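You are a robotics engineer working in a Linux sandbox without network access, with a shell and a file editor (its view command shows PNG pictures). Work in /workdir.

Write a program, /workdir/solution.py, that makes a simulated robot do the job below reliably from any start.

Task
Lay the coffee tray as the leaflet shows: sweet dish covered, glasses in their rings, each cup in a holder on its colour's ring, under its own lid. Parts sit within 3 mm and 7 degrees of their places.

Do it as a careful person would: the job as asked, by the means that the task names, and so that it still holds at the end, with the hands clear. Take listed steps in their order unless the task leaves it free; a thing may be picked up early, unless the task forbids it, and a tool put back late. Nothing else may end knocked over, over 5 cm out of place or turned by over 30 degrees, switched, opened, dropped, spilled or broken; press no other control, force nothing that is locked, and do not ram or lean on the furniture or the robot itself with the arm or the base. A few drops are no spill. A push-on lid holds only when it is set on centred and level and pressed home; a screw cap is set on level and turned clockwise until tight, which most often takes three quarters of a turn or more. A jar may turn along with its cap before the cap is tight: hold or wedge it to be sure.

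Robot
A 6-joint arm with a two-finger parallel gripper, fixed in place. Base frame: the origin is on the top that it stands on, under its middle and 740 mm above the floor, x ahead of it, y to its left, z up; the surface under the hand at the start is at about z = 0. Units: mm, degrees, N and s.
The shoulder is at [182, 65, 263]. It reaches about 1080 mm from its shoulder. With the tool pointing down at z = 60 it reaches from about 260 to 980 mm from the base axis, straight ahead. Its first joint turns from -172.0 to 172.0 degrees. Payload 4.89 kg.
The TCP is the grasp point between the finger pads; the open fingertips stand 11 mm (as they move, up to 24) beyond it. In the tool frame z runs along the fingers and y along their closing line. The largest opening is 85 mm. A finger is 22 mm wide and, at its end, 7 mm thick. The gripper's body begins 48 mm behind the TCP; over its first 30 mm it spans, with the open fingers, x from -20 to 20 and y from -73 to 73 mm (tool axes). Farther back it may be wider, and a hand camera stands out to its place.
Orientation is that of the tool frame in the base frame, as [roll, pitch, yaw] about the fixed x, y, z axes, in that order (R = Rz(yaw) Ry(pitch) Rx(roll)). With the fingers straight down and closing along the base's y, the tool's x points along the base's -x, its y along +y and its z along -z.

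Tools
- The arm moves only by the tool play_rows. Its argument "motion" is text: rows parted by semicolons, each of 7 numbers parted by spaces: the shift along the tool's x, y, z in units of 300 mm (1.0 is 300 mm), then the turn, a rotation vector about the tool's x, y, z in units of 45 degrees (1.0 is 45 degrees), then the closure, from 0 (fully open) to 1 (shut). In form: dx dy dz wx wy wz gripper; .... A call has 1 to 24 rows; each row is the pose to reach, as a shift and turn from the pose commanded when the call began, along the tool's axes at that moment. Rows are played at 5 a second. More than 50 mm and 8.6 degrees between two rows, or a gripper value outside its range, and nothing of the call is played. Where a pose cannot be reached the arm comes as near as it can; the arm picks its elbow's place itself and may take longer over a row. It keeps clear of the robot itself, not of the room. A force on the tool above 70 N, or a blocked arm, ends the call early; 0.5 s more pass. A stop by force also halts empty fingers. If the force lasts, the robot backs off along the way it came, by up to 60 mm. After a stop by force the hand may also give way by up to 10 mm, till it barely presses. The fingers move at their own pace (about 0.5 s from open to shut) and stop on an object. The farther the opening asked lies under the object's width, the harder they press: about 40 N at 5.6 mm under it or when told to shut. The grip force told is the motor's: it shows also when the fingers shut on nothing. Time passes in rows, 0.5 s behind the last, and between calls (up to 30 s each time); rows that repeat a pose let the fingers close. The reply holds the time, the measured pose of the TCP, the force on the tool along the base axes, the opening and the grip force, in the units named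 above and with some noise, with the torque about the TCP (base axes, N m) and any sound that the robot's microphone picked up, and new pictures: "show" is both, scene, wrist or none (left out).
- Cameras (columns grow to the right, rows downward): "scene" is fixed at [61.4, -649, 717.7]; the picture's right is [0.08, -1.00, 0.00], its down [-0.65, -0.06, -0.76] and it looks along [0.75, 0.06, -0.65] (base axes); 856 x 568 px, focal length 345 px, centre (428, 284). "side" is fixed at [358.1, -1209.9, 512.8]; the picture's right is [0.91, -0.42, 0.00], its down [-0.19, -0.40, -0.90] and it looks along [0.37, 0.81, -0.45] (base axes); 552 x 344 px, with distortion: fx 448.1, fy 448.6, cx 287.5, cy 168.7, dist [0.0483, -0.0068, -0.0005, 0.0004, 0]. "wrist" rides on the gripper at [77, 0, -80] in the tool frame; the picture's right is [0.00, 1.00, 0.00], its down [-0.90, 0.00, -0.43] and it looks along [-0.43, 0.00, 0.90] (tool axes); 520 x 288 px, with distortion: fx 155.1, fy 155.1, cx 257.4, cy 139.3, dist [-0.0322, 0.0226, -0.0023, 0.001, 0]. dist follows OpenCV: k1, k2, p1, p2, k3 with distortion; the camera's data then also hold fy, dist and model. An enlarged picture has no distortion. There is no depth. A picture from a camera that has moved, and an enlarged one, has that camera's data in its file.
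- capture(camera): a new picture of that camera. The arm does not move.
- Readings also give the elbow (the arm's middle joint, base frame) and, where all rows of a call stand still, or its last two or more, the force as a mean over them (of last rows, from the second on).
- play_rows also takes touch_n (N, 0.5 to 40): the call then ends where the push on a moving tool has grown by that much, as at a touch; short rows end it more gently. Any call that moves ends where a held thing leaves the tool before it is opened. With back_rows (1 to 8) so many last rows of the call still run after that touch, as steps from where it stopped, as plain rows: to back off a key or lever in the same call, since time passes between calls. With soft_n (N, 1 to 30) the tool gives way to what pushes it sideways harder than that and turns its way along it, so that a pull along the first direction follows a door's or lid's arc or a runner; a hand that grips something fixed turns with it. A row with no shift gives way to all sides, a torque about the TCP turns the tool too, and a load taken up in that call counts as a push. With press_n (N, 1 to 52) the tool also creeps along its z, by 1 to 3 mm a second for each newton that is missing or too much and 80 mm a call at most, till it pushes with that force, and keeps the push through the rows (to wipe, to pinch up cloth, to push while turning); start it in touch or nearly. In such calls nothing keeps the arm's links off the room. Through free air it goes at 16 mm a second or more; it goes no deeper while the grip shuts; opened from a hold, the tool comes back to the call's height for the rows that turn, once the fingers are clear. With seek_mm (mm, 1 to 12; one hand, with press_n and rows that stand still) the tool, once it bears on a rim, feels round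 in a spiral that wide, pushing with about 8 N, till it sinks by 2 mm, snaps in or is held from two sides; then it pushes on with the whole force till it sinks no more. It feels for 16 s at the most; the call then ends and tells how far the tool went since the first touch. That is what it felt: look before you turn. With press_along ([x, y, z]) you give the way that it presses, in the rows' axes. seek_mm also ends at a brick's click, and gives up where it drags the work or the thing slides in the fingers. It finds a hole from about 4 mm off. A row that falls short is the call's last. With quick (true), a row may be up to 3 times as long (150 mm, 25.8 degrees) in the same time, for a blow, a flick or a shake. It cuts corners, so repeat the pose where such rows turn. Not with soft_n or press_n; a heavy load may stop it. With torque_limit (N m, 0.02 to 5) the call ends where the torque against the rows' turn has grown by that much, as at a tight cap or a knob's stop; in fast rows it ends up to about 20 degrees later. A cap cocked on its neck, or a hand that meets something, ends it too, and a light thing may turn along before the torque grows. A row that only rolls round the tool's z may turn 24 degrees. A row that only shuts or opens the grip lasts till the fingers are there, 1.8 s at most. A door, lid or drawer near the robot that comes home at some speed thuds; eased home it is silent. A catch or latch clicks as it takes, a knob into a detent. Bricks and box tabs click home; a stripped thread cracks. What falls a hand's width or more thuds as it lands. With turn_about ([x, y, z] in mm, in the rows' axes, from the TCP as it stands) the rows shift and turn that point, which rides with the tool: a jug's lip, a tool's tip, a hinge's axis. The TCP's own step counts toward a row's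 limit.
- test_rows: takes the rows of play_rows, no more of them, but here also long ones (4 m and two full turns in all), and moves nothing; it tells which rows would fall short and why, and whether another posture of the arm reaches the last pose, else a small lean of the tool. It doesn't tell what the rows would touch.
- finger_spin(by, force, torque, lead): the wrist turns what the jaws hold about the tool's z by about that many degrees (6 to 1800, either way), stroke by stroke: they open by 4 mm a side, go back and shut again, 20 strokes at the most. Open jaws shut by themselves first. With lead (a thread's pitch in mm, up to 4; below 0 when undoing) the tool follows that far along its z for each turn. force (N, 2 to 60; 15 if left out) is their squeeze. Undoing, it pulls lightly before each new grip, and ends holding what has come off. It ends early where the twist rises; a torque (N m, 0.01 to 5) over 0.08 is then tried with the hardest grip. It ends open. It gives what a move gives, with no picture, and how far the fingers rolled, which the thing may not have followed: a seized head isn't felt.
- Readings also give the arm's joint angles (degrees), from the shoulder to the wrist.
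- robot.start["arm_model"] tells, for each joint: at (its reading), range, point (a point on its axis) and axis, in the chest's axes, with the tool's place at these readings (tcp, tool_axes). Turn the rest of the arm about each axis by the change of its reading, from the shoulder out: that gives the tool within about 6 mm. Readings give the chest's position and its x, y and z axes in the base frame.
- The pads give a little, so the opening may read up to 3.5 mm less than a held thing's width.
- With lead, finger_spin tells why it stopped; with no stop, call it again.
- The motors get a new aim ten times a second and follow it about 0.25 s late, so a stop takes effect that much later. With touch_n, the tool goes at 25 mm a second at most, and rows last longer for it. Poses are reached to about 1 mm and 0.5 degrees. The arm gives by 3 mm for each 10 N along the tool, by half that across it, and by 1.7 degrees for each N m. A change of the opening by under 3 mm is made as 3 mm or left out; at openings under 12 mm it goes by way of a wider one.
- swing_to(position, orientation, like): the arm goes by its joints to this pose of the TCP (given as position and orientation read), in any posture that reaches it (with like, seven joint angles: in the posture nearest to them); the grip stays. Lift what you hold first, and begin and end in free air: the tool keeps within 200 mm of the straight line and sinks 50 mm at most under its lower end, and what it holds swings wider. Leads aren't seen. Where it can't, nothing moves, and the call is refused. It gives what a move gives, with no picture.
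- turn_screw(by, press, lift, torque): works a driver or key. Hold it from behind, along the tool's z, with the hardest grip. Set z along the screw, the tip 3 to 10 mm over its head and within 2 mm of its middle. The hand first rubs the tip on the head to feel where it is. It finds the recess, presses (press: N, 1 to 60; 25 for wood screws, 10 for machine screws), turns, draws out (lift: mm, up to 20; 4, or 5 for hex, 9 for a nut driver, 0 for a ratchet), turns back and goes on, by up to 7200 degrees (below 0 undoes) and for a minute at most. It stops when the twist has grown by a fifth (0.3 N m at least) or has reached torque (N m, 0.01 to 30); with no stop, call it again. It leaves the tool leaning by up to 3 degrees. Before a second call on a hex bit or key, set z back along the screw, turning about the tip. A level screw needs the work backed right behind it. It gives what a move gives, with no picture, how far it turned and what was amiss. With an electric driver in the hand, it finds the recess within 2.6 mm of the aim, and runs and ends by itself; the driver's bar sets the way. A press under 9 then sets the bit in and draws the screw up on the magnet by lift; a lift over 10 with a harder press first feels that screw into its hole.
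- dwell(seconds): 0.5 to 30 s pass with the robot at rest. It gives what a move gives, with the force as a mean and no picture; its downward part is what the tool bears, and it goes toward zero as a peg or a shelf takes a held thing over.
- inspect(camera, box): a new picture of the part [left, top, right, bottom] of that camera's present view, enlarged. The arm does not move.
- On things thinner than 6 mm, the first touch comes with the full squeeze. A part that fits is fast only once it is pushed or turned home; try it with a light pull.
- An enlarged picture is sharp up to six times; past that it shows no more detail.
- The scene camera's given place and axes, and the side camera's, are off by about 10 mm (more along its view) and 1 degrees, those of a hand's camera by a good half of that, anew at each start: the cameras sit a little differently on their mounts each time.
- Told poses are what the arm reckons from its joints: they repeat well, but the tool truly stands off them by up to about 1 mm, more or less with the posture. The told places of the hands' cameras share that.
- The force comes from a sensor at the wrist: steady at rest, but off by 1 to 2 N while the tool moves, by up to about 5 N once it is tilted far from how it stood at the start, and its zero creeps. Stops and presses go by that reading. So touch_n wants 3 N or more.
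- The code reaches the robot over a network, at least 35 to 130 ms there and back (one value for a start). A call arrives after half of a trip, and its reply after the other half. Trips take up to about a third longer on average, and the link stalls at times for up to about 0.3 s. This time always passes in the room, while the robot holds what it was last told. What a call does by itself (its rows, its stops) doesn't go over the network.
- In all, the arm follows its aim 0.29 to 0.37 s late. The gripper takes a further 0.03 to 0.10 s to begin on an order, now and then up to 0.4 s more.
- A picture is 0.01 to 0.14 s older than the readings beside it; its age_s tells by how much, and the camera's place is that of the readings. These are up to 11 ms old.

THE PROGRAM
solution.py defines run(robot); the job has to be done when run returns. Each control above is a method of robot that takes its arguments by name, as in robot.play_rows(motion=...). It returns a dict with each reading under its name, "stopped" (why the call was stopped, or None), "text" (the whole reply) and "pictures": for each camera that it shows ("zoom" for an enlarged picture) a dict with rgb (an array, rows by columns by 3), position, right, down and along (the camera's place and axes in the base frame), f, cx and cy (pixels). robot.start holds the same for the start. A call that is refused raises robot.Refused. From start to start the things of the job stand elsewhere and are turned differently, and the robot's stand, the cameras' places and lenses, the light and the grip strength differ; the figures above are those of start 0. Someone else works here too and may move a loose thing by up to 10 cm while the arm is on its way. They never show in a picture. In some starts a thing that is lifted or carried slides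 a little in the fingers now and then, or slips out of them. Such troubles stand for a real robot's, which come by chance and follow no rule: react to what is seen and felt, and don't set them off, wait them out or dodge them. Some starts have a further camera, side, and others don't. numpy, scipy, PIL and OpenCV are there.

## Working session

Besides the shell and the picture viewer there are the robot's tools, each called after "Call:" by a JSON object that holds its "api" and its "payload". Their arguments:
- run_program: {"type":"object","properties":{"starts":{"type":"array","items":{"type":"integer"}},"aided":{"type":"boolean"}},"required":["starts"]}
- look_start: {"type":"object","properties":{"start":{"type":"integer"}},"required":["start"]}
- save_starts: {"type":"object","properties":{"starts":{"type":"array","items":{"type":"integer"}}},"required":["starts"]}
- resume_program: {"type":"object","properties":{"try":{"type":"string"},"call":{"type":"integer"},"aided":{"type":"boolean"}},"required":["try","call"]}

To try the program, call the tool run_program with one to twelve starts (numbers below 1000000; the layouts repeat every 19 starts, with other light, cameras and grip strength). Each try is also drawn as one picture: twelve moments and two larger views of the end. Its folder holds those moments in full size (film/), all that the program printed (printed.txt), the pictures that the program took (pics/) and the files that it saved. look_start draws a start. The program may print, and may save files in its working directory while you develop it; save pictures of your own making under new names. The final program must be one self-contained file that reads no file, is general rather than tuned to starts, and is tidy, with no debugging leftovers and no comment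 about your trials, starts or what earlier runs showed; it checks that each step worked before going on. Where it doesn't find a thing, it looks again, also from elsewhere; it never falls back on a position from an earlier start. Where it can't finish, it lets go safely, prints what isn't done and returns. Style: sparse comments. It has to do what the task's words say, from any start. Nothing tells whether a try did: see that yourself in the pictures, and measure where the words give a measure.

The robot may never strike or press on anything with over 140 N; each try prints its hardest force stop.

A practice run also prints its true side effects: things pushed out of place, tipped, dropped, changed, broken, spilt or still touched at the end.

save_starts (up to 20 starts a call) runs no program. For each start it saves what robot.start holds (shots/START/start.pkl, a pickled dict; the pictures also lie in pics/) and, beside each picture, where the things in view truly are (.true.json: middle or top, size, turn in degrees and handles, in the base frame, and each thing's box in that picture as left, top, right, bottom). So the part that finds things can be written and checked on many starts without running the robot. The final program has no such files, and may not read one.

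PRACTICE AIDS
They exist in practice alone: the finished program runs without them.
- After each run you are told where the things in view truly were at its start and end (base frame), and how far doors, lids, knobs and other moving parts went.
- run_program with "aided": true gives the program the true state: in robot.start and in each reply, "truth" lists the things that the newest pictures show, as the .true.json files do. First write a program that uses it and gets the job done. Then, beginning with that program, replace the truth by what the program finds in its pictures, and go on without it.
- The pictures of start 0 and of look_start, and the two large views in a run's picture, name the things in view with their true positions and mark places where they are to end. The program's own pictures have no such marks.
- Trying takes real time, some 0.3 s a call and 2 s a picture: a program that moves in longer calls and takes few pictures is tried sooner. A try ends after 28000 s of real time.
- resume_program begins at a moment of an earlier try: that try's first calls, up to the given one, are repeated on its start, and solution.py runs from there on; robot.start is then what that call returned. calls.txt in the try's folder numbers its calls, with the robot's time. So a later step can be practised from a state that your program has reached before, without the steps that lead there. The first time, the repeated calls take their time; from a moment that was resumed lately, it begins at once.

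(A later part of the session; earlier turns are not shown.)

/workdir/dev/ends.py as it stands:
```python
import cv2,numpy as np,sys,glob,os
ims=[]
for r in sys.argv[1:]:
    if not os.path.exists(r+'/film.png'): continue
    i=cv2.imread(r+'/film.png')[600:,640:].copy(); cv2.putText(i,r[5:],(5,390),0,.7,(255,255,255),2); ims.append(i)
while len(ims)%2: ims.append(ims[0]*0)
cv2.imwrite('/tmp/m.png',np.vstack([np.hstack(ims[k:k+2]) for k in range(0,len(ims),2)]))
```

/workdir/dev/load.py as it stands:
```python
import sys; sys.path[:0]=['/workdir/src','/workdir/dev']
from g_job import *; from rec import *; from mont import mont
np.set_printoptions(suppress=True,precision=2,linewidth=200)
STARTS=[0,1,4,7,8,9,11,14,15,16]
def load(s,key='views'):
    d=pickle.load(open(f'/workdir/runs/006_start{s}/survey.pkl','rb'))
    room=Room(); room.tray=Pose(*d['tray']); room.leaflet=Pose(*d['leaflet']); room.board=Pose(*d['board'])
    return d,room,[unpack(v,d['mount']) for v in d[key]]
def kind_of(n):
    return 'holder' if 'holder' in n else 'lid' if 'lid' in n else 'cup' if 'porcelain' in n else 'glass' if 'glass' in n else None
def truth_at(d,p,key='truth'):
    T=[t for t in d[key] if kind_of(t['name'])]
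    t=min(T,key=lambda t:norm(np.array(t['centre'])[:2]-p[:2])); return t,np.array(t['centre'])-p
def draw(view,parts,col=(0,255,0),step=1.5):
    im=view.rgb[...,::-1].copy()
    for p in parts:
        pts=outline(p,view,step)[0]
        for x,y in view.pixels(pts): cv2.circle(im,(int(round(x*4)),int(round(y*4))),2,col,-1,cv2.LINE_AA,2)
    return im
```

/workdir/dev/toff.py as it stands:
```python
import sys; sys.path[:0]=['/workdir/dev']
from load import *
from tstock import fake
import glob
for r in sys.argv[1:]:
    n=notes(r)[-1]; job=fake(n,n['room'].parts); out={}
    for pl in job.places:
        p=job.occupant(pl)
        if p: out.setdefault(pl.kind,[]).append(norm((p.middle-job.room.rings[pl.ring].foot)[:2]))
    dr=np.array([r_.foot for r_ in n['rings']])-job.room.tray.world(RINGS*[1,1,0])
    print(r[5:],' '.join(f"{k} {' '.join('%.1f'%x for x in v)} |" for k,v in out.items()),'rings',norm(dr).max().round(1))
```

Call:
{"api": "run_program", "payload": {"starts": [66,85,79,98,91,84,87,77]}}

```text
start 66: the program ran to its end; ended at 699 s after 500 calls; force stops 0; side effects: none; picture: runs/036_start66/film.png
truly, at the start (base frame, mm): coffee tray middle [635.0, -310.0, 19.0], turned 90.0 degrees; cup holder middle [538.0, -528.0, 35.0], turned 90.0 degrees; blue porcelain cup middle [504.0, -18.0, 36.0], turned 142.0 degrees; blue cup lid middle [627.0, -722.0, 34.0], turned -173.0 degrees; small water glass middle [620.0, -630.0, 45.0], turned 154.0 degrees; cup holder middle [676.0, -14.0, 35.0], turned -108.0 degrees; red porcelain cup middle [607.0, -510.0, 36.0], turned -175.0 degrees; red cup lid middle [808.0, -297.0, 34.0], turned 128.0 degrees; small water glass middle [538.0, -700.0, 45.0], turned 90.0 degrees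; cup holder middle [709.0, -609.0, 35.0], turned 57.0 degrees; green porcelain cup middle [548.0, 58.0, 36.0], turned 93.0 degrees; green cup lid middle [718.0, -700.0, 34.0], turned 90.0 degrees; small water glass middle [538.0, -92.0, 45.0], turned 90.0 degrees; cup holder middle [628.0, -92.0, 35.0], turned 90.0 degrees; yellow porcelain cup middle [816.0, -562.0, 36.0], turned -92.0 degrees; yellow cup lid middle [802.0, -11.0, 34.0], turned 85.0 degrees
truly, at the end (base frame, mm): coffee tray middle [635.0, -310.0, 19.0], turned 90.0 degrees; cup holder middle [699.0, -347.0, 39.0], turned 151.0 degrees; blue porcelain cup middle [698.0, -423.0, 53.0], turned 120.0 degrees; blue cup lid middle [699.0, -422.0, 93.0], turned -157.0 degrees; small water glass middle [565.0, -273.0, 49.0], turned 102.0 degrees; cup holder middle [699.0, -197.0, 39.0], turned -122.0 degrees; red porcelain cup middle [699.0, -348.0, 53.0], turned -159.0 degrees; red cup lid middle [699.0, -347.0, 93.0], turned 121.0 degrees; small water glass middle [565.0, -423.0, 49.0], turned 105.0 degrees; cup holder middle [699.0, -423.0, 39.0], turned 64.0 degrees; green porcelain cup middle [699.0, -272.0, 53.0], turned 70.0 degrees; green cup lid middle [699.0, -272.0, 93.0], turned 113.0 degrees; small water glass middle [564.0, -347.0, 49.0], turned 38.0 degrees; cup holder middle [699.0, -272.0, 39.0], turned 30.0 degrees; yellow porcelain cup middle [700.0, -197.0, 53.0], turned -78.0 degrees; yellow cup lid middle [700.0, -196.0, 93.0], turned 70.0 degrees
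the tray is laid
real 822 cpu 68 ['256', '169']

start 85: the program ran to its end; ended at 706 s after 504 calls; force stops 0; side effects: none; picture: runs/036_start85/film.png
truly, at the start (base frame, mm): coffee tray middle [635.0, -310.0, 19.0], turned 90.0 degrees; cup holder middle [538.0, -528.0, 35.0], turned 90.0 degrees; blue porcelain cup middle [504.0, -18.0, 36.0], turned 142.0 degrees; blue cup lid middle [627.0, -722.0, 34.0], turned -173.0 degrees; small water glass middle [620.0, -630.0, 45.0], turned 154.0 degrees; cup holder middle [676.0, -14.0, 35.0], turned -108.0 degrees; red porcelain cup middle [607.0, -510.0, 36.0], turned -175.0 degrees; red cup lid middle [808.0, -297.0, 34.0], turned 128.0 degrees; small water glass middle [538.0, -700.0, 45.0], turned 90.0 degrees; cup holder middle [709.0, -609.0, 35.0], turned 57.0 degrees; green porcelain cup middle [548.0, 58.0, 36.0], turned 93.0 degrees; green cup lid middle [718.0, -700.0, 34.0], turned 90.0 degrees; small water glass middle [538.0, -92.0, 45.0], turned 90.0 degrees; cup holder middle [628.0, -92.0, 35.0], turned 90.0 degrees; yellow porcelain cup middle [816.0, -562.0, 36.0], turned -92.0 degrees; yellow cup lid middle [802.0, -11.0, 34.0], turned 85.0 degrees
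truly, at the end (base frame, mm): coffee tray middle [635.0, -310.0, 19.0], turned 90.0 degrees; cup holder middle [698.0, -347.0, 39.0], turned 150.0 degrees; blue porcelain cup middle [698.0, -423.0, 53.0], turned 120.0 degrees; blue cup lid middle [699.0, -422.0, 93.0], turned -158.0 degrees; small water glass middle [564.0, -273.0, 49.0], turned 101.0 degrees; cup holder middle [698.0, -197.0, 39.0], turned -122.0 degrees; red porcelain cup middle [698.0, -348.0, 53.0], turned -159.0 degrees; red cup lid middle [698.0, -348.0, 93.0], turned 121.0 degrees; small water glass middle [566.0, -422.0, 49.0], turned 105.0 degrees; cup holder middle [699.0, -422.0, 39.0], turned 64.0 degrees; green porcelain cup middle [699.0, -273.0, 53.0], turned 70.0 degrees; green cup lid middle [699.0, -273.0, 93.0], turned 112.0 degrees; small water glass middle [565.0, -347.0, 49.0], turned 39.0 degrees; cup holder middle [699.0, -273.0, 39.0], turned 30.0 degrees; yellow porcelain cup middle [698.0, -198.0, 53.0], turned -78.0 degrees; yellow cup lid middle [699.0, -197.0, 93.0], turned 70.0 degrees
the tray is laid
real 841 cpu 68 ['257', '175']

start 79: the program ran to its end; ended at 745 s after 525 calls; force stops 0; side effects: none; picture: runs/036_start79/film.png
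truly, at the start (base frame, mm): coffee tray middle [725.0, -315.0, 19.0], turned 45.0 degrees; cup holder middle [519.0, -410.0, 35.0], turned -132.0 degrees; blue porcelain cup middle [871.0, -31.0, 36.0], turned 45.0 degrees; blue cup lid middle [662.0, -610.0, 34.0], turned -135.0 degrees; small water glass middle [513.0, -507.0, 45.0], turned 160.0 degrees; cup holder middle [1010.0, -181.0, 35.0], turned 130.0 degrees; red porcelain cup middle [414.0, -456.0, 36.0], turned 161.0 degrees; red cup lid middle [938.0, -219.0, 34.0], turned 45.0 degrees; small water glass middle [344.0, -501.0, 45.0], turned -137.0 degrees; cup holder middle [444.0, -585.0, 35.0], turned 45.0 degrees; green porcelain cup middle [1037.0, -94.0, 36.0], turned -134.0 degrees; green cup lid middle [482.0, -660.0, 34.0], turned -74.0 degrees; small water glass middle [810.0, -92.0, 45.0], turned 45.0 degrees; cup holder middle [874.0, -156.0, 35.0], turned 45.0 degrees; yellow porcelain cup middle [707.0, -552.0, 36.0], turned 25.0 degrees; yellow cup lid middle [987.0, -34.0, 34.0], turned 172.0 degrees
truly, at the end (base frame, mm): coffee tray middle [725.0, -315.0, 19.0], turned 45.0 degrees; cup holder middle [743.0, -387.0, 39.0], turned -95.0 degrees; blue porcelain cup middle [690.0, -440.0, 53.0], turned 23.0 degrees; blue cup lid middle [691.0, -440.0, 93.0], turned -127.0 degrees; small water glass middle [597.0, -345.0, 49.0], turned 175.0 degrees; cup holder middle [850.0, -280.0, 39.0], turned 168.0 degrees; red porcelain cup middle [744.0, -386.0, 53.0], turned -169.0 degrees; red cup lid middle [745.0, -387.0, 93.0], turned 30.0 degrees; small water glass middle [755.0, -185.0, 49.0], turned -92.0 degrees; cup holder middle [690.0, -439.0, 39.0], turned 67.0 degrees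; green porcelain cup middle [797.0, -334.0, 53.0], turned -148.0 degrees; green cup lid middle [797.0, -333.0, 93.0], turned -44.0 degrees; small water glass middle [702.0, -238.0, 49.0], turned 97.0 degrees; cup holder middle [797.0, -334.0, 39.0], turned -22.0 degrees; yellow porcelain cup middle [850.0, -281.0, 53.0], turned 48.0 degrees; yellow cup lid middle [850.0, -281.0, 93.0], turned 157.0 degrees
the tray is laid
real 872 cpu 68 ['252', '169']

start 98: the program ran to its end; ended at 779 s after 525 calls; force stops 0; side effects: none; picture: runs/036_start98/film.png
truly, at the start (base frame, mm): coffee tray middle [725.0, -315.0, 19.0], turned 45.0 degrees; cup holder middle [519.0, -410.0, 35.0], turned -132.0 degrees; blue porcelain cup middle [871.0, -31.0, 36.0], turned 45.0 degrees; blue cup lid middle [662.0, -610.0, 34.0], turned -135.0 degrees; small water glass middle [513.0, -507.0, 45.0], turned 160.0 degrees; cup holder middle [1010.0, -181.0, 35.0], turned 130.0 degrees; red porcelain cup middle [414.0, -456.0, 36.0], turned 161.0 degrees; red cup lid middle [938.0, -219.0, 34.0], turned 45.0 degrees; small water glass middle [344.0, -501.0, 45.0], turned -137.0 degrees; cup holder middle [444.0, -585.0, 35.0], turned 45.0 degrees; green porcelain cup middle [1037.0, -94.0, 36.0], turned -134.0 degrees; green cup lid middle [482.0, -660.0, 34.0], turned -74.0 degrees; small water glass middle [810.0, -92.0, 45.0], turned 45.0 degrees; cup holder middle [874.0, -156.0, 35.0], turned 45.0 degrees; yellow porcelain cup middle [707.0, -552.0, 36.0], turned 25.0 degrees; yellow cup lid middle [987.0, -34.0, 34.0], turned 172.0 degrees
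truly, at the end (base frame, mm): coffee tray middle [725.0, -315.0, 19.0], turned 45.0 degrees; cup holder middle [744.0, -386.0, 39.0], turned -97.0 degrees; blue porcelain cup middle [691.0, -439.0, 53.0], turned 14.0 degrees; blue cup lid middle [689.0, -439.0, 93.0], turned -126.0 degrees; small water glass middle [597.0, -344.0, 49.0], turned 175.0 degrees; cup holder middle [850.0, -281.0, 39.0], turned 167.0 degrees; red porcelain cup middle [744.0, -386.0, 53.0], turned -169.0 degrees; red cup lid middle [743.0, -386.0, 93.0], turned 29.0 degrees; small water glass middle [755.0, -185.0, 49.0], turned -92.0 degrees; cup holder middle [691.0, -439.0, 39.0], turned 67.0 degrees; green porcelain cup middle [797.0, -333.0, 53.0], turned -141.0 degrees; green cup lid middle [798.0, -333.0, 93.0], turned -44.0 degrees; small water glass middle [702.0, -238.0, 49.0], turned 97.0 degrees; cup holder middle [796.0, -334.0, 39.0], turned -22.0 degrees; yellow porcelain cup middle [850.0, -280.0, 53.0], turned 51.0 degrees; yellow cup lid middle [850.0, -280.0, 93.0], turned 157.0 degrees
the tray is laid
real 897 cpu 69 ['255', '177']

start 91: the simulator could not run this start; take another

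start 84: the program ran to its end; ended at 844 s after 602 calls; force stops 0; side effects: none; picture: runs/036_start84/film.png
truly, at the start (base frame, mm): coffee tray middle [725.0, -315.0, 19.0], turned 45.0 degrees; cup holder middle [634.0, -524.0, 35.0], turned -147.0 degrees; blue porcelain cup middle [1014.0, -173.0, 36.0], turned -153.0 degrees; blue cup lid middle [554.0, -450.0, 34.0], turned 49.0 degrees; small water glass middle [564.0, -602.0, 45.0], turned 30.0 degrees; cup holder middle [946.0, -93.0, 35.0], turned 147.0 degrees; red porcelain cup middle [666.0, -628.0, 36.0], turned -22.0 degrees; red cup lid middle [938.0, -219.0, 34.0], turned 45.0 degrees; small water glass middle [480.0, -528.0, 45.0], turned 88.0 degrees; cup holder middle [418.0, -578.0, 35.0], turned -28.0 degrees; green porcelain cup middle [996.0, -34.0, 36.0], turned 45.0 degrees; green cup lid middle [424.0, -441.0, 34.0], turned -34.0 degrees; small water glass middle [823.0, -103.0, 45.0], turned 17.0 degrees; cup holder middle [874.0, -156.0, 35.0], turned 45.0 degrees; yellow porcelain cup middle [796.0, -481.0, 36.0], turned 134.0 degrees; yellow cup lid middle [1070.0, -110.0, 34.0], turned 102.0 degrees
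truly, at the end (base frame, mm): coffee tray middle [725.0, -315.0, 19.0], turned 45.0 degrees; cup holder middle [743.0, -386.0, 39.0], turned -133.0 degrees; blue porcelain cup middle [689.0, -439.0, 53.0], turned 140.0 degrees; blue cup lid middle [690.0, -439.0, 93.0], turned 57.0 degrees; small water glass middle [596.0, -344.0, 49.0], turned 46.0 degrees; cup holder middle [850.0, -281.0, 39.0], turned 140.0 degrees; red porcelain cup middle [743.0, -387.0, 53.0], turned -7.0 degrees; red cup lid middle [743.0, -387.0, 93.0], turned 30.0 degrees; small water glass middle [702.0, -238.0, 49.0], turned 89.0 degrees; cup holder middle [690.0, -439.0, 39.0], turned -5.0 degrees; green porcelain cup middle [797.0, -333.0, 53.0], turned 53.0 degrees; green cup lid middle [798.0, -333.0, 93.0], turned -4.0 degrees; small water glass middle [649.0, -291.0, 49.0], turned -4.0 degrees; cup holder middle [797.0, -334.0, 39.0], turned -28.0 degrees; yellow porcelain cup middle [851.0, -280.0, 53.0], turned 145.0 degrees; yellow cup lid middle [850.0, -280.0, 93.0], turned 87.0 degrees
the blue cup is not where it was
the blue cup is not where it was
the blue cup has moved
the blue cup is not where it was
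the blue cup has moved
the blue cup has moved
the tray is laid
real 994 cpu 102 ['255', '172']

start 87: the program ran to its end; ended at 785 s after 567 calls; force stops 0; side effects: none; picture: runs/036_start87/film.png
truly, at the start (base frame, mm): coffee tray middle [654.0, -315.0, 19.0], turned 45.0 degrees; cup holder middle [310.0, -540.0, 35.0], turned -118.0 degrees; blue porcelain cup middle [724.0, 25.0, 23.0], turned -169.0 degrees; blue cup lid middle [665.0, -556.0, 34.0], turned 59.0 degrees; small water glass middle [397.0, -468.0, 45.0], turned 179.0 degrees; cup holder middle [913.0, -293.0, 35.0], turned 142.0 degrees; red porcelain cup middle [735.0, -480.0, 36.0], turned -60.0 degrees; red cup lid middle [837.0, -382.0, 34.0], turned 175.0 degrees; small water glass middle [513.0, -677.0, 45.0], turned 62.0 degrees; cup holder middle [363.0, -602.0, 35.0], turned -56.0 degrees; green porcelain cup middle [991.0, -223.0, 36.0], turned -73.0 degrees; green cup lid middle [316.0, -430.0, 28.0], turned -127.0 degrees; small water glass middle [747.0, -108.0, 45.0], turned 133.0 degrees; cup holder middle [803.0, -156.0, 35.0], turned 45.0 degrees; yellow porcelain cup middle [456.0, -544.0, 36.0], turned 40.0 degrees; yellow cup lid middle [864.0, -95.0, 34.0], turned 45.0 degrees
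truly, at the end (base frame, mm): coffee tray middle [654.0, -315.0, 19.0], turned 45.0 degrees; cup holder middle [780.0, -280.0, 39.0], turned -74.0 degrees; blue porcelain cup middle [620.0, -440.0, 53.0], turned -176.0 degrees; blue cup lid middle [620.0, -441.0, 93.0], turned 59.0 degrees; small water glass middle [632.0, -238.0, 49.0], turned 157.0 degrees; cup holder middle [673.0, -386.0, 39.0], turned 127.0 degrees; red porcelain cup middle [673.0, -386.0, 53.0], turned -52.0 degrees; red cup lid middle [673.0, -386.0, 93.0], turned 167.0 degrees; small water glass middle [526.0, -344.0, 49.0], turned 78.0 degrees; cup holder middle [620.0, -439.0, 39.0], turned -26.0 degrees; green porcelain cup middle [726.0, -333.0, 53.0], turned -29.0 degrees; green cup lid middle [726.0, -333.0, 93.0], turned -80.0 degrees; small water glass middle [577.0, -292.0, 49.0], turned 110.0 degrees; cup holder middle [726.0, -333.0, 39.0], turned -37.0 degrees; yellow porcelain cup middle [779.0, -280.0, 53.0], turned 78.0 degrees; yellow cup lid middle [779.0, -280.0, 93.0], turned 30.0 degrees
there is no room for the hand to set the green cup down
the blue cup has moved
there is no room for the hand to set the blue cup down
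the tray is laid
real 958 cpu 90 ['251', '170']

start 77: the program ran to its end; ended at 789 s after 567 calls; force stops 0; side effects: none; picture: runs/036_start77/film.png
truly, at the start (base frame, mm): coffee tray middle [548.0, -279.0, 19.0], turned 45.0 degrees; cup holder middle [226.0, -340.0, 23.0], turned 101.0 degrees; blue porcelain cup middle [672.0, 39.0, 36.0], turned 159.0 degrees; blue cup lid middle [512.0, -570.0, 34.0], turned -102.0 degrees; small water glass middle [334.0, -485.0, 45.0], turned -49.0 degrees; cup holder middle [843.0, -144.0, 35.0], turned 60.0 degrees; red porcelain cup middle [389.0, -429.0, 36.0], turned 45.0 degrees; red cup lid middle [818.0, -252.0, 34.0], turned 140.0 degrees; small water glass middle [186.0, -367.0, 18.0], turned 32.0 degrees; cup holder middle [283.0, -528.0, 35.0], turned -40.0 degrees; green porcelain cup middle [813.0, 44.0, 36.0], turned -41.0 degrees; green cup lid middle [402.0, -663.0, 34.0], turned 179.0 degrees; small water glass middle [642.0, -75.0, 45.0], turned -96.0 degrees; cup holder middle [697.0, -120.0, 35.0], turned 45.0 degrees; yellow porcelain cup middle [392.0, -553.0, 36.0], turned 45.0 degrees; yellow cup lid middle [730.0, -21.0, 34.0], turned -18.0 degrees
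truly, at the end (base frame, mm): coffee tray middle [548.0, -279.0, 19.0], turned 45.0 degrees; cup holder middle [673.0, -245.0, 39.0], turned 66.0 degrees; blue porcelain cup middle [512.0, -404.0, 53.0], turned 115.0 degrees; blue cup lid middle [512.0, -405.0, 93.0], turned -94.0 degrees; small water glass middle [471.0, -256.0, 49.0], turned -27.0 degrees; cup holder middle [619.0, -299.0, 39.0], turned 68.0 degrees; red porcelain cup middle [566.0, -351.0, 53.0], turned 68.0 degrees; red cup lid middle [566.0, -352.0, 93.0], turned 117.0 degrees; small water glass middle [577.0, -151.0, 49.0], turned 49.0 degrees; cup holder middle [513.0, -405.0, 39.0], turned -3.0 degrees; green porcelain cup middle [620.0, -299.0, 53.0], turned -70.0 degrees; green cup lid middle [619.0, -299.0, 93.0], turned -151.0 degrees; small water glass middle [526.0, -204.0, 49.0], turned -114.0 degrees; cup holder middle [566.0, -351.0, 39.0], turned 15.0 degrees; yellow porcelain cup middle [674.0, -246.0, 53.0], turned 83.0 degrees; yellow cup lid middle [674.0, -246.0, 93.0], turned -40.0 degrees
the glass is not where it was
the holder has moved
the tray is laid
real 961 cpu 99 ['249', '166']
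```

```bash
cd /workdir; ls -d runs/036_*; ls runs/036_start91 2>&1; tail -n 3 runs/036_start91/log.txt runs/036_start91/printed.txt 2>&1 | cut -c1-200; python dev/toff.py $(ls -d runs/036_* | grep -v start91); grep '^!!' runs/036_*/log.txt | cut -c1-240; python dev/ends.py runs/036_*; echo; grep -v '  refit' runs/036_start84/log.txt | grep -A3 -E 'MOVE blue cup' | grep -v '^--' | cut -c1-130 | head -50
```

```text
runs/036_start66
runs/036_start77
runs/036_start79
runs/036_start84
runs/036_start85
runs/036_start87
runs/036_start98
ls: cannot access 'runs/036_start91': No such file or directory
tail: cannot open 'runs/036_start91/log.txt' for reading: No such file or directory
tail: cannot open 'runs/036_start91/printed.txt' for reading: No such file or directory
036_start66 dish 1.4 | cover 0.4 | glass 1.0 0.6 0.6 0.6 | holder 0.2 0.5 1.4 0.2 | cup 0.9 0.4 1.3 0.8 | lid 0.4 0.2 0.2 0.8 | rings 1.1
036_start77 dish 0.7 | cover 0.4 | glass 0.9 0.7 0.5 0.8 | holder 0.9 1.1 0.9 0.4 | cup 0.8 1.0 1.8 1.2 | lid 0.8 0.7 1.5 1.3 | rings 1.0
036_start79 dish 0.2 | cover 0.8 | glass 0.8 0.5 1.3 0.6 | holder 0.4 0.5 0.8 0.3 | cup 1.2 0.7 0.6 0.7 | lid 1.4 0.4 1.0 0.8 | rings 0.7
036_start84 dish 0.6 | cover 1.2 | glass 1.1 0.1 1.1 1.0 | holder 0.5 0.9 1.1 1.3 | cup 0.9 0.4 2.2 2.0 | lid 1.4 0.6 1.0 0.8 | rings 0.8
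036_start85 dish 0.4 | cover 0.6 | glass 0.4 0.6 1.0 1.1 | holder 0.3 1.2 0.4 1.2 | cup 1.3 0.9 1.1 1.4 | lid 0.8 1.1 0.1 0.6 | rings 1.1
036_start87 dish 0.8 | cover 1.6 | glass 0.5 0.9 0.7 0.9 | holder 0.6 0.5 0.3 0.6 | cup 0.4 0.4 1.2 0.3 | lid 0.3 0.6 2.1 0.4 | rings 0.7
036_start98 dish 0.6 | cover 1.3 | glass 0.7 0.6 1.1 1.1 | holder 0.8 0.8 0.7 0.6 | cup 0.3 1.0 0.6 0.4 | lid 0.9 1.2 1.1 0.8 | rings 0.5
runs/036_start87/log.txt:!! 392 out of reach, approached as far as the arm can: row 3 (row 3: joint 3 at its end (1 is at the shoulder); short by 14.0 mm and 0.0 degrees) | the upper arm leant on something, up to 48 N | hardest press of bas
runs/036_start87/log.txt:!! 393 the upper arm leant on something, up to 48 N | hardest press of base, trunk or arm so far: 48 N [771.4, -76.2, 213.5] [0.0, -0.6, 0.2] 64.0
runs/036_start87/log.txt:!! 398 hardest press of base, trunk or arm so far: 48 N [759.6, -50.0, 217.2] [-0.2, -1.7, -0.1] 64.0
runs/036_start87/log.txt:!! 403 hardest press of base, trunk or arm so far: 48 N [808.3, -116.4, 119.6] [-0.5, -0.6, -0.1] 64.0
runs/036_start87/log.txt:!! 405 hardest press of base, trunk or arm so far: 48 N [809.1, -116.2, 119.4] [-0.5, -0.4, -0.2] 64.0
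runs/036_start87/log.txt:!! 406 hardest press of base, trunk or arm so far: 48 N [784.1, -96.7, 75.5] [-0.1, -0.2, -0.5] 64.0
runs/036_start87/log.txt:!! 408 hardest press of base, trunk or arm so far: 48 N [784.1, -96.7, 75.5] [0.1, 0.0, -0.3] 64.0
runs/036_start87/log.txt:!! 409 hardest press of base, trunk or arm so far: 48 N [771.0, -85.4, 51.1] [-0.1, -0.5, 0.0] 64.0
runs/036_start87/log.txt:!! 410 hardest press of base, trunk or arm so far: 48 N [771.0, -85.5, 51.2] [0.1, -0.5, 0.1] 49.2
runs/036_start87/log.txt:!! 411 hardest press of base, trunk or arm so far: 48 N [770.9, -85.6, 70.6] [-0.5, -0.3, -0.9] 49.2
runs/036_start87/log.txt:!! 412 hardest press of base, trunk or arm so far: 48 N [620.7, -434.0, 157.0] [-0.5, -2.2, -2.0] 49.2
runs/036_start87/log.txt:!! 413 hardest press of base, trunk or arm so far: 48 N [620.8, -434.1, 152.8] [0.4, -1.9, -2.0] 49.2
runs/036_start87/log.txt:!! 414 hardest press of base, trunk or arm so far: 48 N [620.8, -434.0, 152.8] [0.2, -1.8, -1.7] 49.2
runs/036_start87/log.txt:!! 417 hardest press of base, trunk or arm so far: 48 N [440.0, -432.9, 124.8] [-0.9, -1.2, -2.3] 49.2
runs/036_start87/log.txt:!! 418 hardest press of base, trunk or arm so far: 48 N [440.1, -432.9, 109.3] [-0.4, -1.3, -1.7] 49.2
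runs/036_start87/log.txt:!! 419 hardest press of base, trunk or arm so far: 48 N [440.1, -433.0, 109.6] [-0.5, -1.0, -1.5] 49.2
runs/036_start87/log.txt:!! 421 hardest press of base, trunk or arm so far: 48 N [440.2, -433.0, 93.5] [-1.1, -1.0, -1.7] 49.2
runs/036_start87/log.txt:!! 422 hardest press of base, trunk or arm so far: 48 N [439.9, -433.1, 65.9] [-0.5, -1.0, -1.3] 49.2
runs/036_start87/log.txt:!! 424 hardest press of base, trunk or arm so far: 48 N [439.9, -433.1, 65.8] [-0.4, -0.8, -1.6] 64.0
runs/036_start87/log.txt:!! 425 hardest press of base, trunk or arm so far: 48 N [452.0, -431.3, 87.3] [-0.5, -1.1, -1.5] 64.0
runs/036_start87/log.txt:!! 426 hardest press of base, trunk or arm so far: 48 N [474.3, -427.9, 125.9] [-0.6, -1.1, -1.3] 64.0
runs/036_start87/log.txt:!! 428 hardest press of base, trunk or arm so far: 48 N [435.2, -435.5, 153.9] [0.3, -0.6, 0.2] 64.0
runs/036_start87/log.txt:!! 430 hardest press of base, trunk or arm so far: 48 N [435.2, -435.5, 153.7] [0.3, -0.5, 0.3] 64.0
runs/036_start87/log.txt:!! 431 hardest press of base, trunk or arm so far: 48 N [435.5, -434.6, 93.4] [0.7, -0.5, 0.8] 64.0
runs/036_start87/log.txt:!! 433 hardest press of base, trunk or arm so far: 48 N [435.5, -434.6, 93.6] [0.5, -0.7, 0.8] 64.0
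runs/036_start87/log.txt:!! 434 hardest press of base, trunk or arm so far: 48 N [435.6, -435.0, 69.0] [0.3, -0.6, 0.5] 64.0
runs/036_start87/log.txt:!! 435 hardest press of base, trunk or arm so far: 48 N [435.6, -434.9, 69.1] [0.3, -0.4, 0.5] 49.6
runs/036_start87/log.txt:!! 436 hardest press of base, trunk or arm so far: 48 N [435.5, -434.6, 88.4] [-0.2, -0.5, -0.4] 49.6
runs/036_start87/log.txt:!! 437 hardest press of base, trunk or arm so far: 48 N [542.6, -460.7, 129.8] [0.1, -0.9, -0.4] 49.6
runs/036_start87/log.txt:!! 438 hardest press of base, trunk or arm so far: 48 N [597.0, -446.7, 157.7] [0.1, -0.4, -0.3] 49.6
runs/036_start87/log.txt:!! 439 hardest press of base, trunk or arm so far: 48 N [596.9, -446.7, 158.0] [0.3, -0.4, -0.4] 49.6
runs/036_start87/log.txt:!! 442 hardest press of base, trunk or arm so far: 48 N [620.2, -439.7, 142.1] [0.1, -0.7, 0.0] 49.6
runs/036_start87/log.txt:!! 443 hardest press of base, trunk or arm so far: 48 N [620.4, -440.2, 86.0] [0.1, -0.5, 1.0] 49.6
runs/036_start87/log.txt:!! 445 hardest press of base, trunk or arm so far: 48 N [620.4, -440.2, 85.9] [0.0, -0.6, 0.5] 64.4
runs/036_start87/log.txt:!! 446 hardest press of base, trunk or arm so far: 48 N [620.2, -439.8, 110.9] [0.4, -0.9, 0.2] 64.4
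runs/036_start87/log.txt:!! 447 hardest press of base, trunk or arm so far: 48 N [620.0, -439.6, 155.7] [0.9, -0.8, 0.4] 64.4
runs/036_start87/log.txt:!! 449 hardest press of base, trunk or arm so far: 48 N [454.6, -543.9, 153.2] [0.4, -0.9, 0.5] 64.4
runs/036_start87/log.txt:!! 451 hardest press of base, trunk or arm so far: 48 N [455.8, -544.0, 153.0] [0.1, -0.5, 0.4] 64.4
runs/036_start87/log.txt:!! 452 hardest press of base, trunk or arm so far: 48 N [456.1, -543.6, 92.7] [0.1, -1.2, 0.8] 64.4
runs/036_start87/log.txt:!! 454 hardest press of base, trunk or arm so far: 48 N [456.2, -543.7, 92.9] [0.4, -1.4, 0.8] 64.4
runs/036_start87/log.txt:!! 455 hardest press of base, trunk or arm so far: 48 N [455.9, -543.9, 68.1] [0.1, -0.7, 0.5] 64.4
runs/036_start87/log.txt:!! 456 hardest press of base, trunk or arm so far: 48 N [455.8, -543.9, 68.5] [0.0, -0.8, 0.6] 49.6
runs/036_start87/log.txt:!! 457 hardest press of base, trunk or arm so far: 48 N [455.8, -543.5, 87.8] [0.1, -0.8, 0.4] 49.6
runs/036_start87/log.txt:!! 458 hardest press of base, trunk or arm so far: 48 N [760.9, -295.1, 159.0] [0.0, -0.8, 0.0] 49.6
runs/036_start87/log.txt:!! 459 hardest press of base, trunk or arm so far: 48 N [760.9, -295.3, 157.6] [0.4, -0.5, -0.1] 49.6
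runs/036_start87/log.txt:!! 460 hardest press of base, trunk or arm so far: 48 N [760.9, -295.3, 157.6] [0.4, -0.3, -0.3] 49.6
runs/036_start87/log.txt:!! 463 hardest press of base, trunk or arm so far: 48 N [779.5, -280.7, 141.6] [0.4, -1.1, 0.0] 49.6
runs/036_start87/log.txt:!! 464 hardest press of base, trunk or arm so far: 48 N [779.2, -280.6, 85.4] [0.1, -0.7, 1.1] 49.6
runs/036_start87/log.txt:!! 466 hardest press of base, trunk or arm so far: 48 N [779.2, -280.6, 85.3] [0.2, -0.8, 0.7] 64.4
runs/036_start87/log.txt:!! 467 hardest press of base, trunk or arm so far: 48 N [779.0, -280.6, 110.2] [0.1, -0.9, 0.1] 64.4
runs/036_start87/log.txt:!! 468 hardest press of base, trunk or arm so far: 48 N [779.4, -280.6, 155.5] [0.1, -0.3, 0.0] 64.4
runs/036_start87/log.txt:!! 470 hardest press of base, trunk or arm so far: 48 N [836.2, -382.1, 149.4] [0.1, -0.6, 0.7] 28.5
runs/036_start87/log.txt:!! 472 hardest press of base, trunk or arm so far: 48 N [837.3, -382.2, 149.3] [0.0, -0.7, 0.8] 28.5
runs/036_start87/log.txt:!! 473 hardest press of base, trunk or arm so far: 48 N [836.9, -382.5, 89.3] [-0.2, -0.5, 0.8] 28.5
runs/036_start87/log.txt:!! 475 hardest press of base, trunk or arm so far: 48 N [837.0, -382.6, 89.4] [-0.2, -0.9, 1.0] 28.5
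runs/036_start87/log.txt:!! 476 hardest press of base, trunk or arm so far: 48 N [836.9, -382.4, 64.3] [0.0, -0.4, 0.3] 28.5
runs/036_start87/log.txt:!! 477 hardest press of base, trunk or arm so far: 48 N [836.9, -382.4, 64.4] [-0.3, -0.4, 0.6] 13.7
runs/036_start87/log.txt:!! 478 hardest press of base, trunk or arm so far: 48 N [837.0, -382.1, 84.1] [0.7, -0.7, 0.0] 13.7
runs/036_start87/log.txt:!! 479 hardest press of base, trunk or arm so far: 48 N [693.7, -347.1, 154.3] [0.6, -0.5, 0.2] 13.7
runs/036_start87/log.txt:!! 480 hardest press of base, trunk or arm so far: 48 N [651.6, -398.7, 169.5] [0.4, -0.1, 0.1] 13.7
runs/036_start87/log.txt:!! 481 hardest press of base, trunk or arm so far: 48 N [651.6, -398.6, 169.3] [0.6, -0.1, 0.1] 13.7
runs/036_start87/log.txt:!! 484 hardest press of base, trunk or arm so far: 48 N [671.7, -385.9, 152.5] [0.1, -0.1, 0.3] 13.7
runs/036_start87/log.txt:!! 485 hardest press of base, trunk or arm so far: 48 N [672.4, -386.5, 123.4] [0.5, -0.9, 1.6] 13.7
runs/036_start87/log.txt:!! 487 hardest press of base, trunk or arm so far: 48 N [672.5, -386.5, 123.4] [0.4, -0.7, 0.9] 27.8
runs/036_start87/log.txt:!! 488 hardest press of base, trunk or arm so far: 48 N [671.7, -386.4, 148.0] [0.1, -0.4, -0.1] 27.8
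runs/036_start87/log.txt:!! 489 hardest press of base, trunk or arm so far: 48 N [671.6, -386.1, 193.0] [0.2, -0.6, -0.3] 27.8
runs/036_start87/log.txt:!! 491 hardest press of base, trunk or arm so far: 48 N [269.2, -396.1, 161.6] [0.7, -1.1, 0.3] 27.8
runs/036_start87/log.txt:!! 492 hardest press of base, trunk or arm so far: 48 N [269.0, -396.4, 129.6] [1.0, -1.1, 0.6] 27.8
runs/036_start87/log.txt:!! 494 hardest press of base, trunk or arm so far: 48 N [269.1, -396.6, 129.8] [1.5, -1.2, 0.4] 27.8
runs/036_start87/log.txt:!! 495 hardest press of base, trunk or arm so far: 48 N [294.0, -413.3, 77.8] [0.7, -1.9, 0.4] 27.8
runs/036_start87/log.txt:!! 497 hardest press of base, trunk or arm so far: 48 N [293.9, -413.4, 77.9] [0.7, -1.6, 0.7] 27.8
runs/036_start87/log.txt:!! 498 hardest press of base, trunk or arm so far: 48 N [304.3, -421.3, 56.4] [0.9, -1.2, 0.3] 27.8
runs/036_start87/log.txt:!! 499 hardest press of base, trunk or arm so far: 48 N [304.3, -421.3, 56.3] [0.7, -1.2, 0.2] 13.7
runs/036_start87/log.txt:!! 500 hardest press of base, trunk or arm so far: 48 N [304.2, -421.5, 76.1] [0.4, -1.4, -0.4] 13.7
runs/036_start87/log.txt:!! 501 hardest press of base, trunk or arm so far: 48 N [527.7, -371.3, 158.2] [0.1, -0.6, 0.7] 13.7
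runs/036_start87/log.txt:!! 502 hardest press of base, trunk or arm so far: 48 N [737.8, -324.4, 169.7] [0.4, -0.9, 0.5] 13.7
runs/036_start87/log.txt:!! 503 hardest press of base, trunk or arm so far: 48 N [737.9, -324.8, 169.8] [0.6, -0.7, 0.7] 13.7
runs/036_start87/log.txt:!! 506 hardest press of base, trunk or arm so far: 48 N [724.2, -334.3, 154.6] [0.3, 0.0, 0.7] 13.7
runs/036_start87/log.txt:!! 507 hardest press of base, trunk or arm so far: 48 N [724.4, -334.6, 124.5] [0.5, -0.7, 2.4] 13.7
runs/036_start87/log.txt:!! 509 hardest press of base, trunk or arm so far: 48 N [724.5, -334.6, 124.5] [0.1, -0.8, 1.6] 27.8
runs/036_start87/log.txt:!! 510 hardest press of base, trunk or arm so far: 48 N [721.5, -336.2, 149.2] [0.4, -0.7, 0.8] 27.8
runs/036_start87/log.txt:!! 511 hardest press of base, trunk or arm so far: 48 N [717.6, -339.8, 193.7] [0.5, -0.1, 0.8] 27.8
runs/036_start87/log.txt:!! 513 hardest press of base, trunk or arm so far: 48 N [664.2, -557.3, 149.9] [0.7, -0.5, 0.4] 27.8
runs/036_start87/log.txt:!! 515 hardest press of base, trunk or arm so far: 48 N [664.4, -557.0, 150.0] [0.6, -0.5, 0.5] 27.8
runs/036_start87/log.txt:!! 516 hardest press of base, trunk or arm so far: 48 N [663.7, -556.6, 89.5] [0.0, -0.2, 0.5] 27.8
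runs/036_start87/log.txt:!! 518 hardest press of base, trunk or arm so far: 48 N [663.8, -556.6, 89.7] [0.0, -0.5, 0.4] 27.8
runs/036_start87/log.txt:!! 519 hardest press of base, trunk or arm so far: 48 N [663.7, -556.4, 64.5] [-0.1, -0.4, 0.7] 27.8
runs/036_start87/log.txt:!! 520 hardest press of base, trunk or arm so far: 48 N [663.7, -556.4, 64.5] [-0.3, -0.4, 0.6] 13.7
runs/036_start87/log.txt:!! 521 hardest press of base, trunk or arm so far: 48 N [663.8, -556.2, 84.4] [0.5, -0.6, 0.3] 13.7
runs/036_start87/log.txt:!! 522 hardest press of base, trunk or arm so far: 48 N [622.6, -458.1, 154.6] [0.4, -0.7, 0.1] 13.7
runs/036_start87/log.txt:!! 523 hardest press of base, trunk or arm so far: 48 N [642.3, -431.4, 170.4] [0.6, -0.9, -0.4] 13.7
runs/036_start87/log.txt:!! 524 hardest press of base, trunk or arm so far: 48 N [642.2, -431.6, 170.2] [0.5, -0.9, -0.5] 13.7
runs/036_start87/log.txt:!! 527 hardest press of base, trunk or arm so far: 48 N [619.0, -440.5, 153.0] [0.6, -0.9, 0.3] 13.7
runs/036_start87/log.txt:!! 528 hardest press of base, trunk or arm so far: 48 N [619.0, -440.5, 123.6] [-0.2, -0.7, 0.9] 13.7
runs/036_start87/log.txt:!! 530 hardest press of base, trunk or arm so far: 48 N [619.0, -440.5, 123.6] [-0.4, -0.2, 0.1] 27.8
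runs/036_start87/log.txt:!! 531 hardest press of base, trunk or arm so far: 48 N [618.9, -440.6, 147.9] [0.1, -1.0, 0.5] 27.8
runs/036_start87/log.txt:!! 532 hardest press of base, trunk or arm so far: 48 N [618.3, -440.2, 193.7] [0.2, -1.3, 0.5] 27.8
runs/036_start87/log.txt:!! 534 hardest press of base, trunk or arm so far: 48 N [864.3, -94.2, 150.4] [0.2, -0.8, 0.5] 27.8
runs/036_start87/log.txt:!! 536 hardest press of base, trunk or arm so far: 48 N [864.2, -95.5, 150.1] [0.1, -0.7, 0.6] 27.8
runs/036_start87/log.txt:!! 537 hardest press of base, trunk or arm so far: 48 N [863.6, -94.8, 89.7] [0.2, -0.9, 1.0] 27.8
runs/036_start87/log.txt:!! 539 hardest press of base, trunk or arm so far: 48 N [863.6, -95.6, 90.0] [0.2, -0.5, 1.2] 27.8
runs/036_start87/log.txt:!! 540 hardest press of base, trunk or arm so far: 48 N [863.4, -95.5, 65.1] [-0.1, -0.4, 1.4] 27.8
runs/036_start87/log.txt:!! 541 hardest press of base, trunk or arm so far: 48 N [863.4, -95.5, 65.1] [0.4, -0.2, 1.6] 13.7
runs/036_start87/log.txt:!! 542 hardest press of base, trunk or arm so far: 48 N [863.4, -95.4, 84.7] [0.6, -0.5, 0.3] 13.7
runs/036_start87/log.txt:!! 543 hardest press of base, trunk or arm so far: 48 N [822.5, -180.7, 116.3] [1.1, 0.0, 0.2] 13.7
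runs/036_start87/log.txt:!! 544 hardest press of base, trunk or arm so far: 48 N [798.2, -266.4, 170.5] [0.3, -0.7, 0.1] 13.7
runs/036_start87/log.txt:!! 545 hardest press of base, trunk or arm so far: 48 N [798.2, -266.3, 170.4] [0.4, -0.5, 0.1] 13.7
runs/036_start87/log.txt:!! 548 hardest press of base, trunk or arm so far: 48 N [778.4, -281.1, 153.9] [0.3, -0.5, 0.4] 13.7
runs/036_start87/log.txt:!! 549 hardest press of base, trunk or arm so far: 48 N [778.5, -281.2, 124.0] [0.4, -0.9, 1.4] 13.7
runs/036_start87/log.txt:!! 551 hardest press of base, trunk or arm so far: 48 N [778.5, -281.2, 124.0] [0.2, -0.3, 0.7] 27.8
runs/036_start87/log.txt:!! 552 hardest press of base, trunk or arm so far: 48 N [778.5, -281.3, 149.1] [0.1, -0.6, -0.2] 27.8
runs/036_start87/log.txt:!! 553 hardest press of base, trunk or arm so far: 48 N [778.7, -281.2, 194.0] [0.1, -1.1, -0.3] 27.8
runs/036_start87/log.txt:!! 555 hardest press of base, trunk or arm so far: 48 N [778.7, -281.2, 193.8] [-0.4, -1.2, -0.4] 27.8
runs/036_start87/log.txt:!! 556 hardest press of base, trunk or arm so far: 48 N [778.8, -281.6, 234.1] [0.1, -0.7, 0.9] 27.8
runs/036_start87/log.txt:!! 557 hardest press of base, trunk or arm so far: 48 N [651.2, -336.8, 217.3] [0.4, -0.2, 0.7] 27.8
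runs/036_start87/log.txt:!! 562 hardest press of base, trunk or arm so far: 48 N [675.8, -319.9, 217.2] [0.1, -0.4, 0.8] 27.8
runs/036_start87/log.txt:!! 567 hardest press of base, trunk or arm so far: 48 N [675.2, -319.8, 399.2] [0.1, -0.3, 0.1] 27.8

MOVE blue cup [1014.2 -172.5 12.0] 0.00 lean 21.00 cost 3.00 True #344 t486
look blue cup [0.2 -0.1 0.0] 0.00 0.66 #346 t489
look blue cup [0.2 -1.1 0.0] 0.00 0.07 #349 t492
TROUBLE the blue cup is not where it was #349 t492
MOVE blue cup [927.0 -110.2 17.9] 53.02 lean 50.00 cost 2.00 False #362 t505
look blue cup [7.5 -5.3 -2.7] 40.64 0.19 #365 t520
TROUBLE the blue cup is not where it was #365 t520
stock 18 {} #378 t533
MOVE blue cup [928.8 -129.7 30.1] 78.81 lean 90.00 cost 3.60 False #378 t533
look blue cup [-0.7 1.2 -2.1] 82.33 0.41 #380 t544
TROUBLE the blue cup has moved #380 t544
stock 18 {} #397 t567
MOVE blue cup [928.2 -129.3 29.2] 79.29 lean 90.00 cost 3.60 False #397 t567
look blue cup [0.3 1.3 -0.7] 84.74 0.42 #399 t573
look blue cup [-1.1 -1.3 0.1] 82.58 0.38 #402 t576
grip 49.96 48.30 20.60 [-1.2 -0.8 0.3] #405 t580
MOVE blue cup [807.3 -63.8 25.6] 79.31 lean 60.00 cost 3.40 False #417 t597
look blue cup [-6.0 -0.9 3.2] 85.74 0.28 #419 t600
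TROUBLE the blue cup is not where it was #419 t600
stock 18 {} #435 t616
MOVE blue cup [846.5 -77.4 16.5] 35.69 lean -21.00 cost 3.50 True #435 t616
look blue cup [-0.9 2.2 -4.8] 29.82 0.36 #437 t626
TROUBLE the blue cup has moved #437 t626
stock 18 {} #449 t636
MOVE blue cup [836.1 -75.5 10.5] 17.71 lean 0.00 cost 0.00 True #449 t636
look blue cup [-6.2 2.6 -3.2] 4.37 0.51 #451 t639
TROUBLE the blue cup has moved #451 t639
stock 18 {} #463 t649
MOVE blue cup [829.1 -74.5 10.5] 8.16 lean 0.00 cost 0.00 True #463 t649
look blue cup [-3.9 -0.5 0.3] 2.19 0.65 #465 t653
look blue cup [-0.8 0.5 0.0] 2.19 0.64 #468 t655
grip 49.96 50.40 32.70 [-1.2 -0.6 0.5] #471 t660
```

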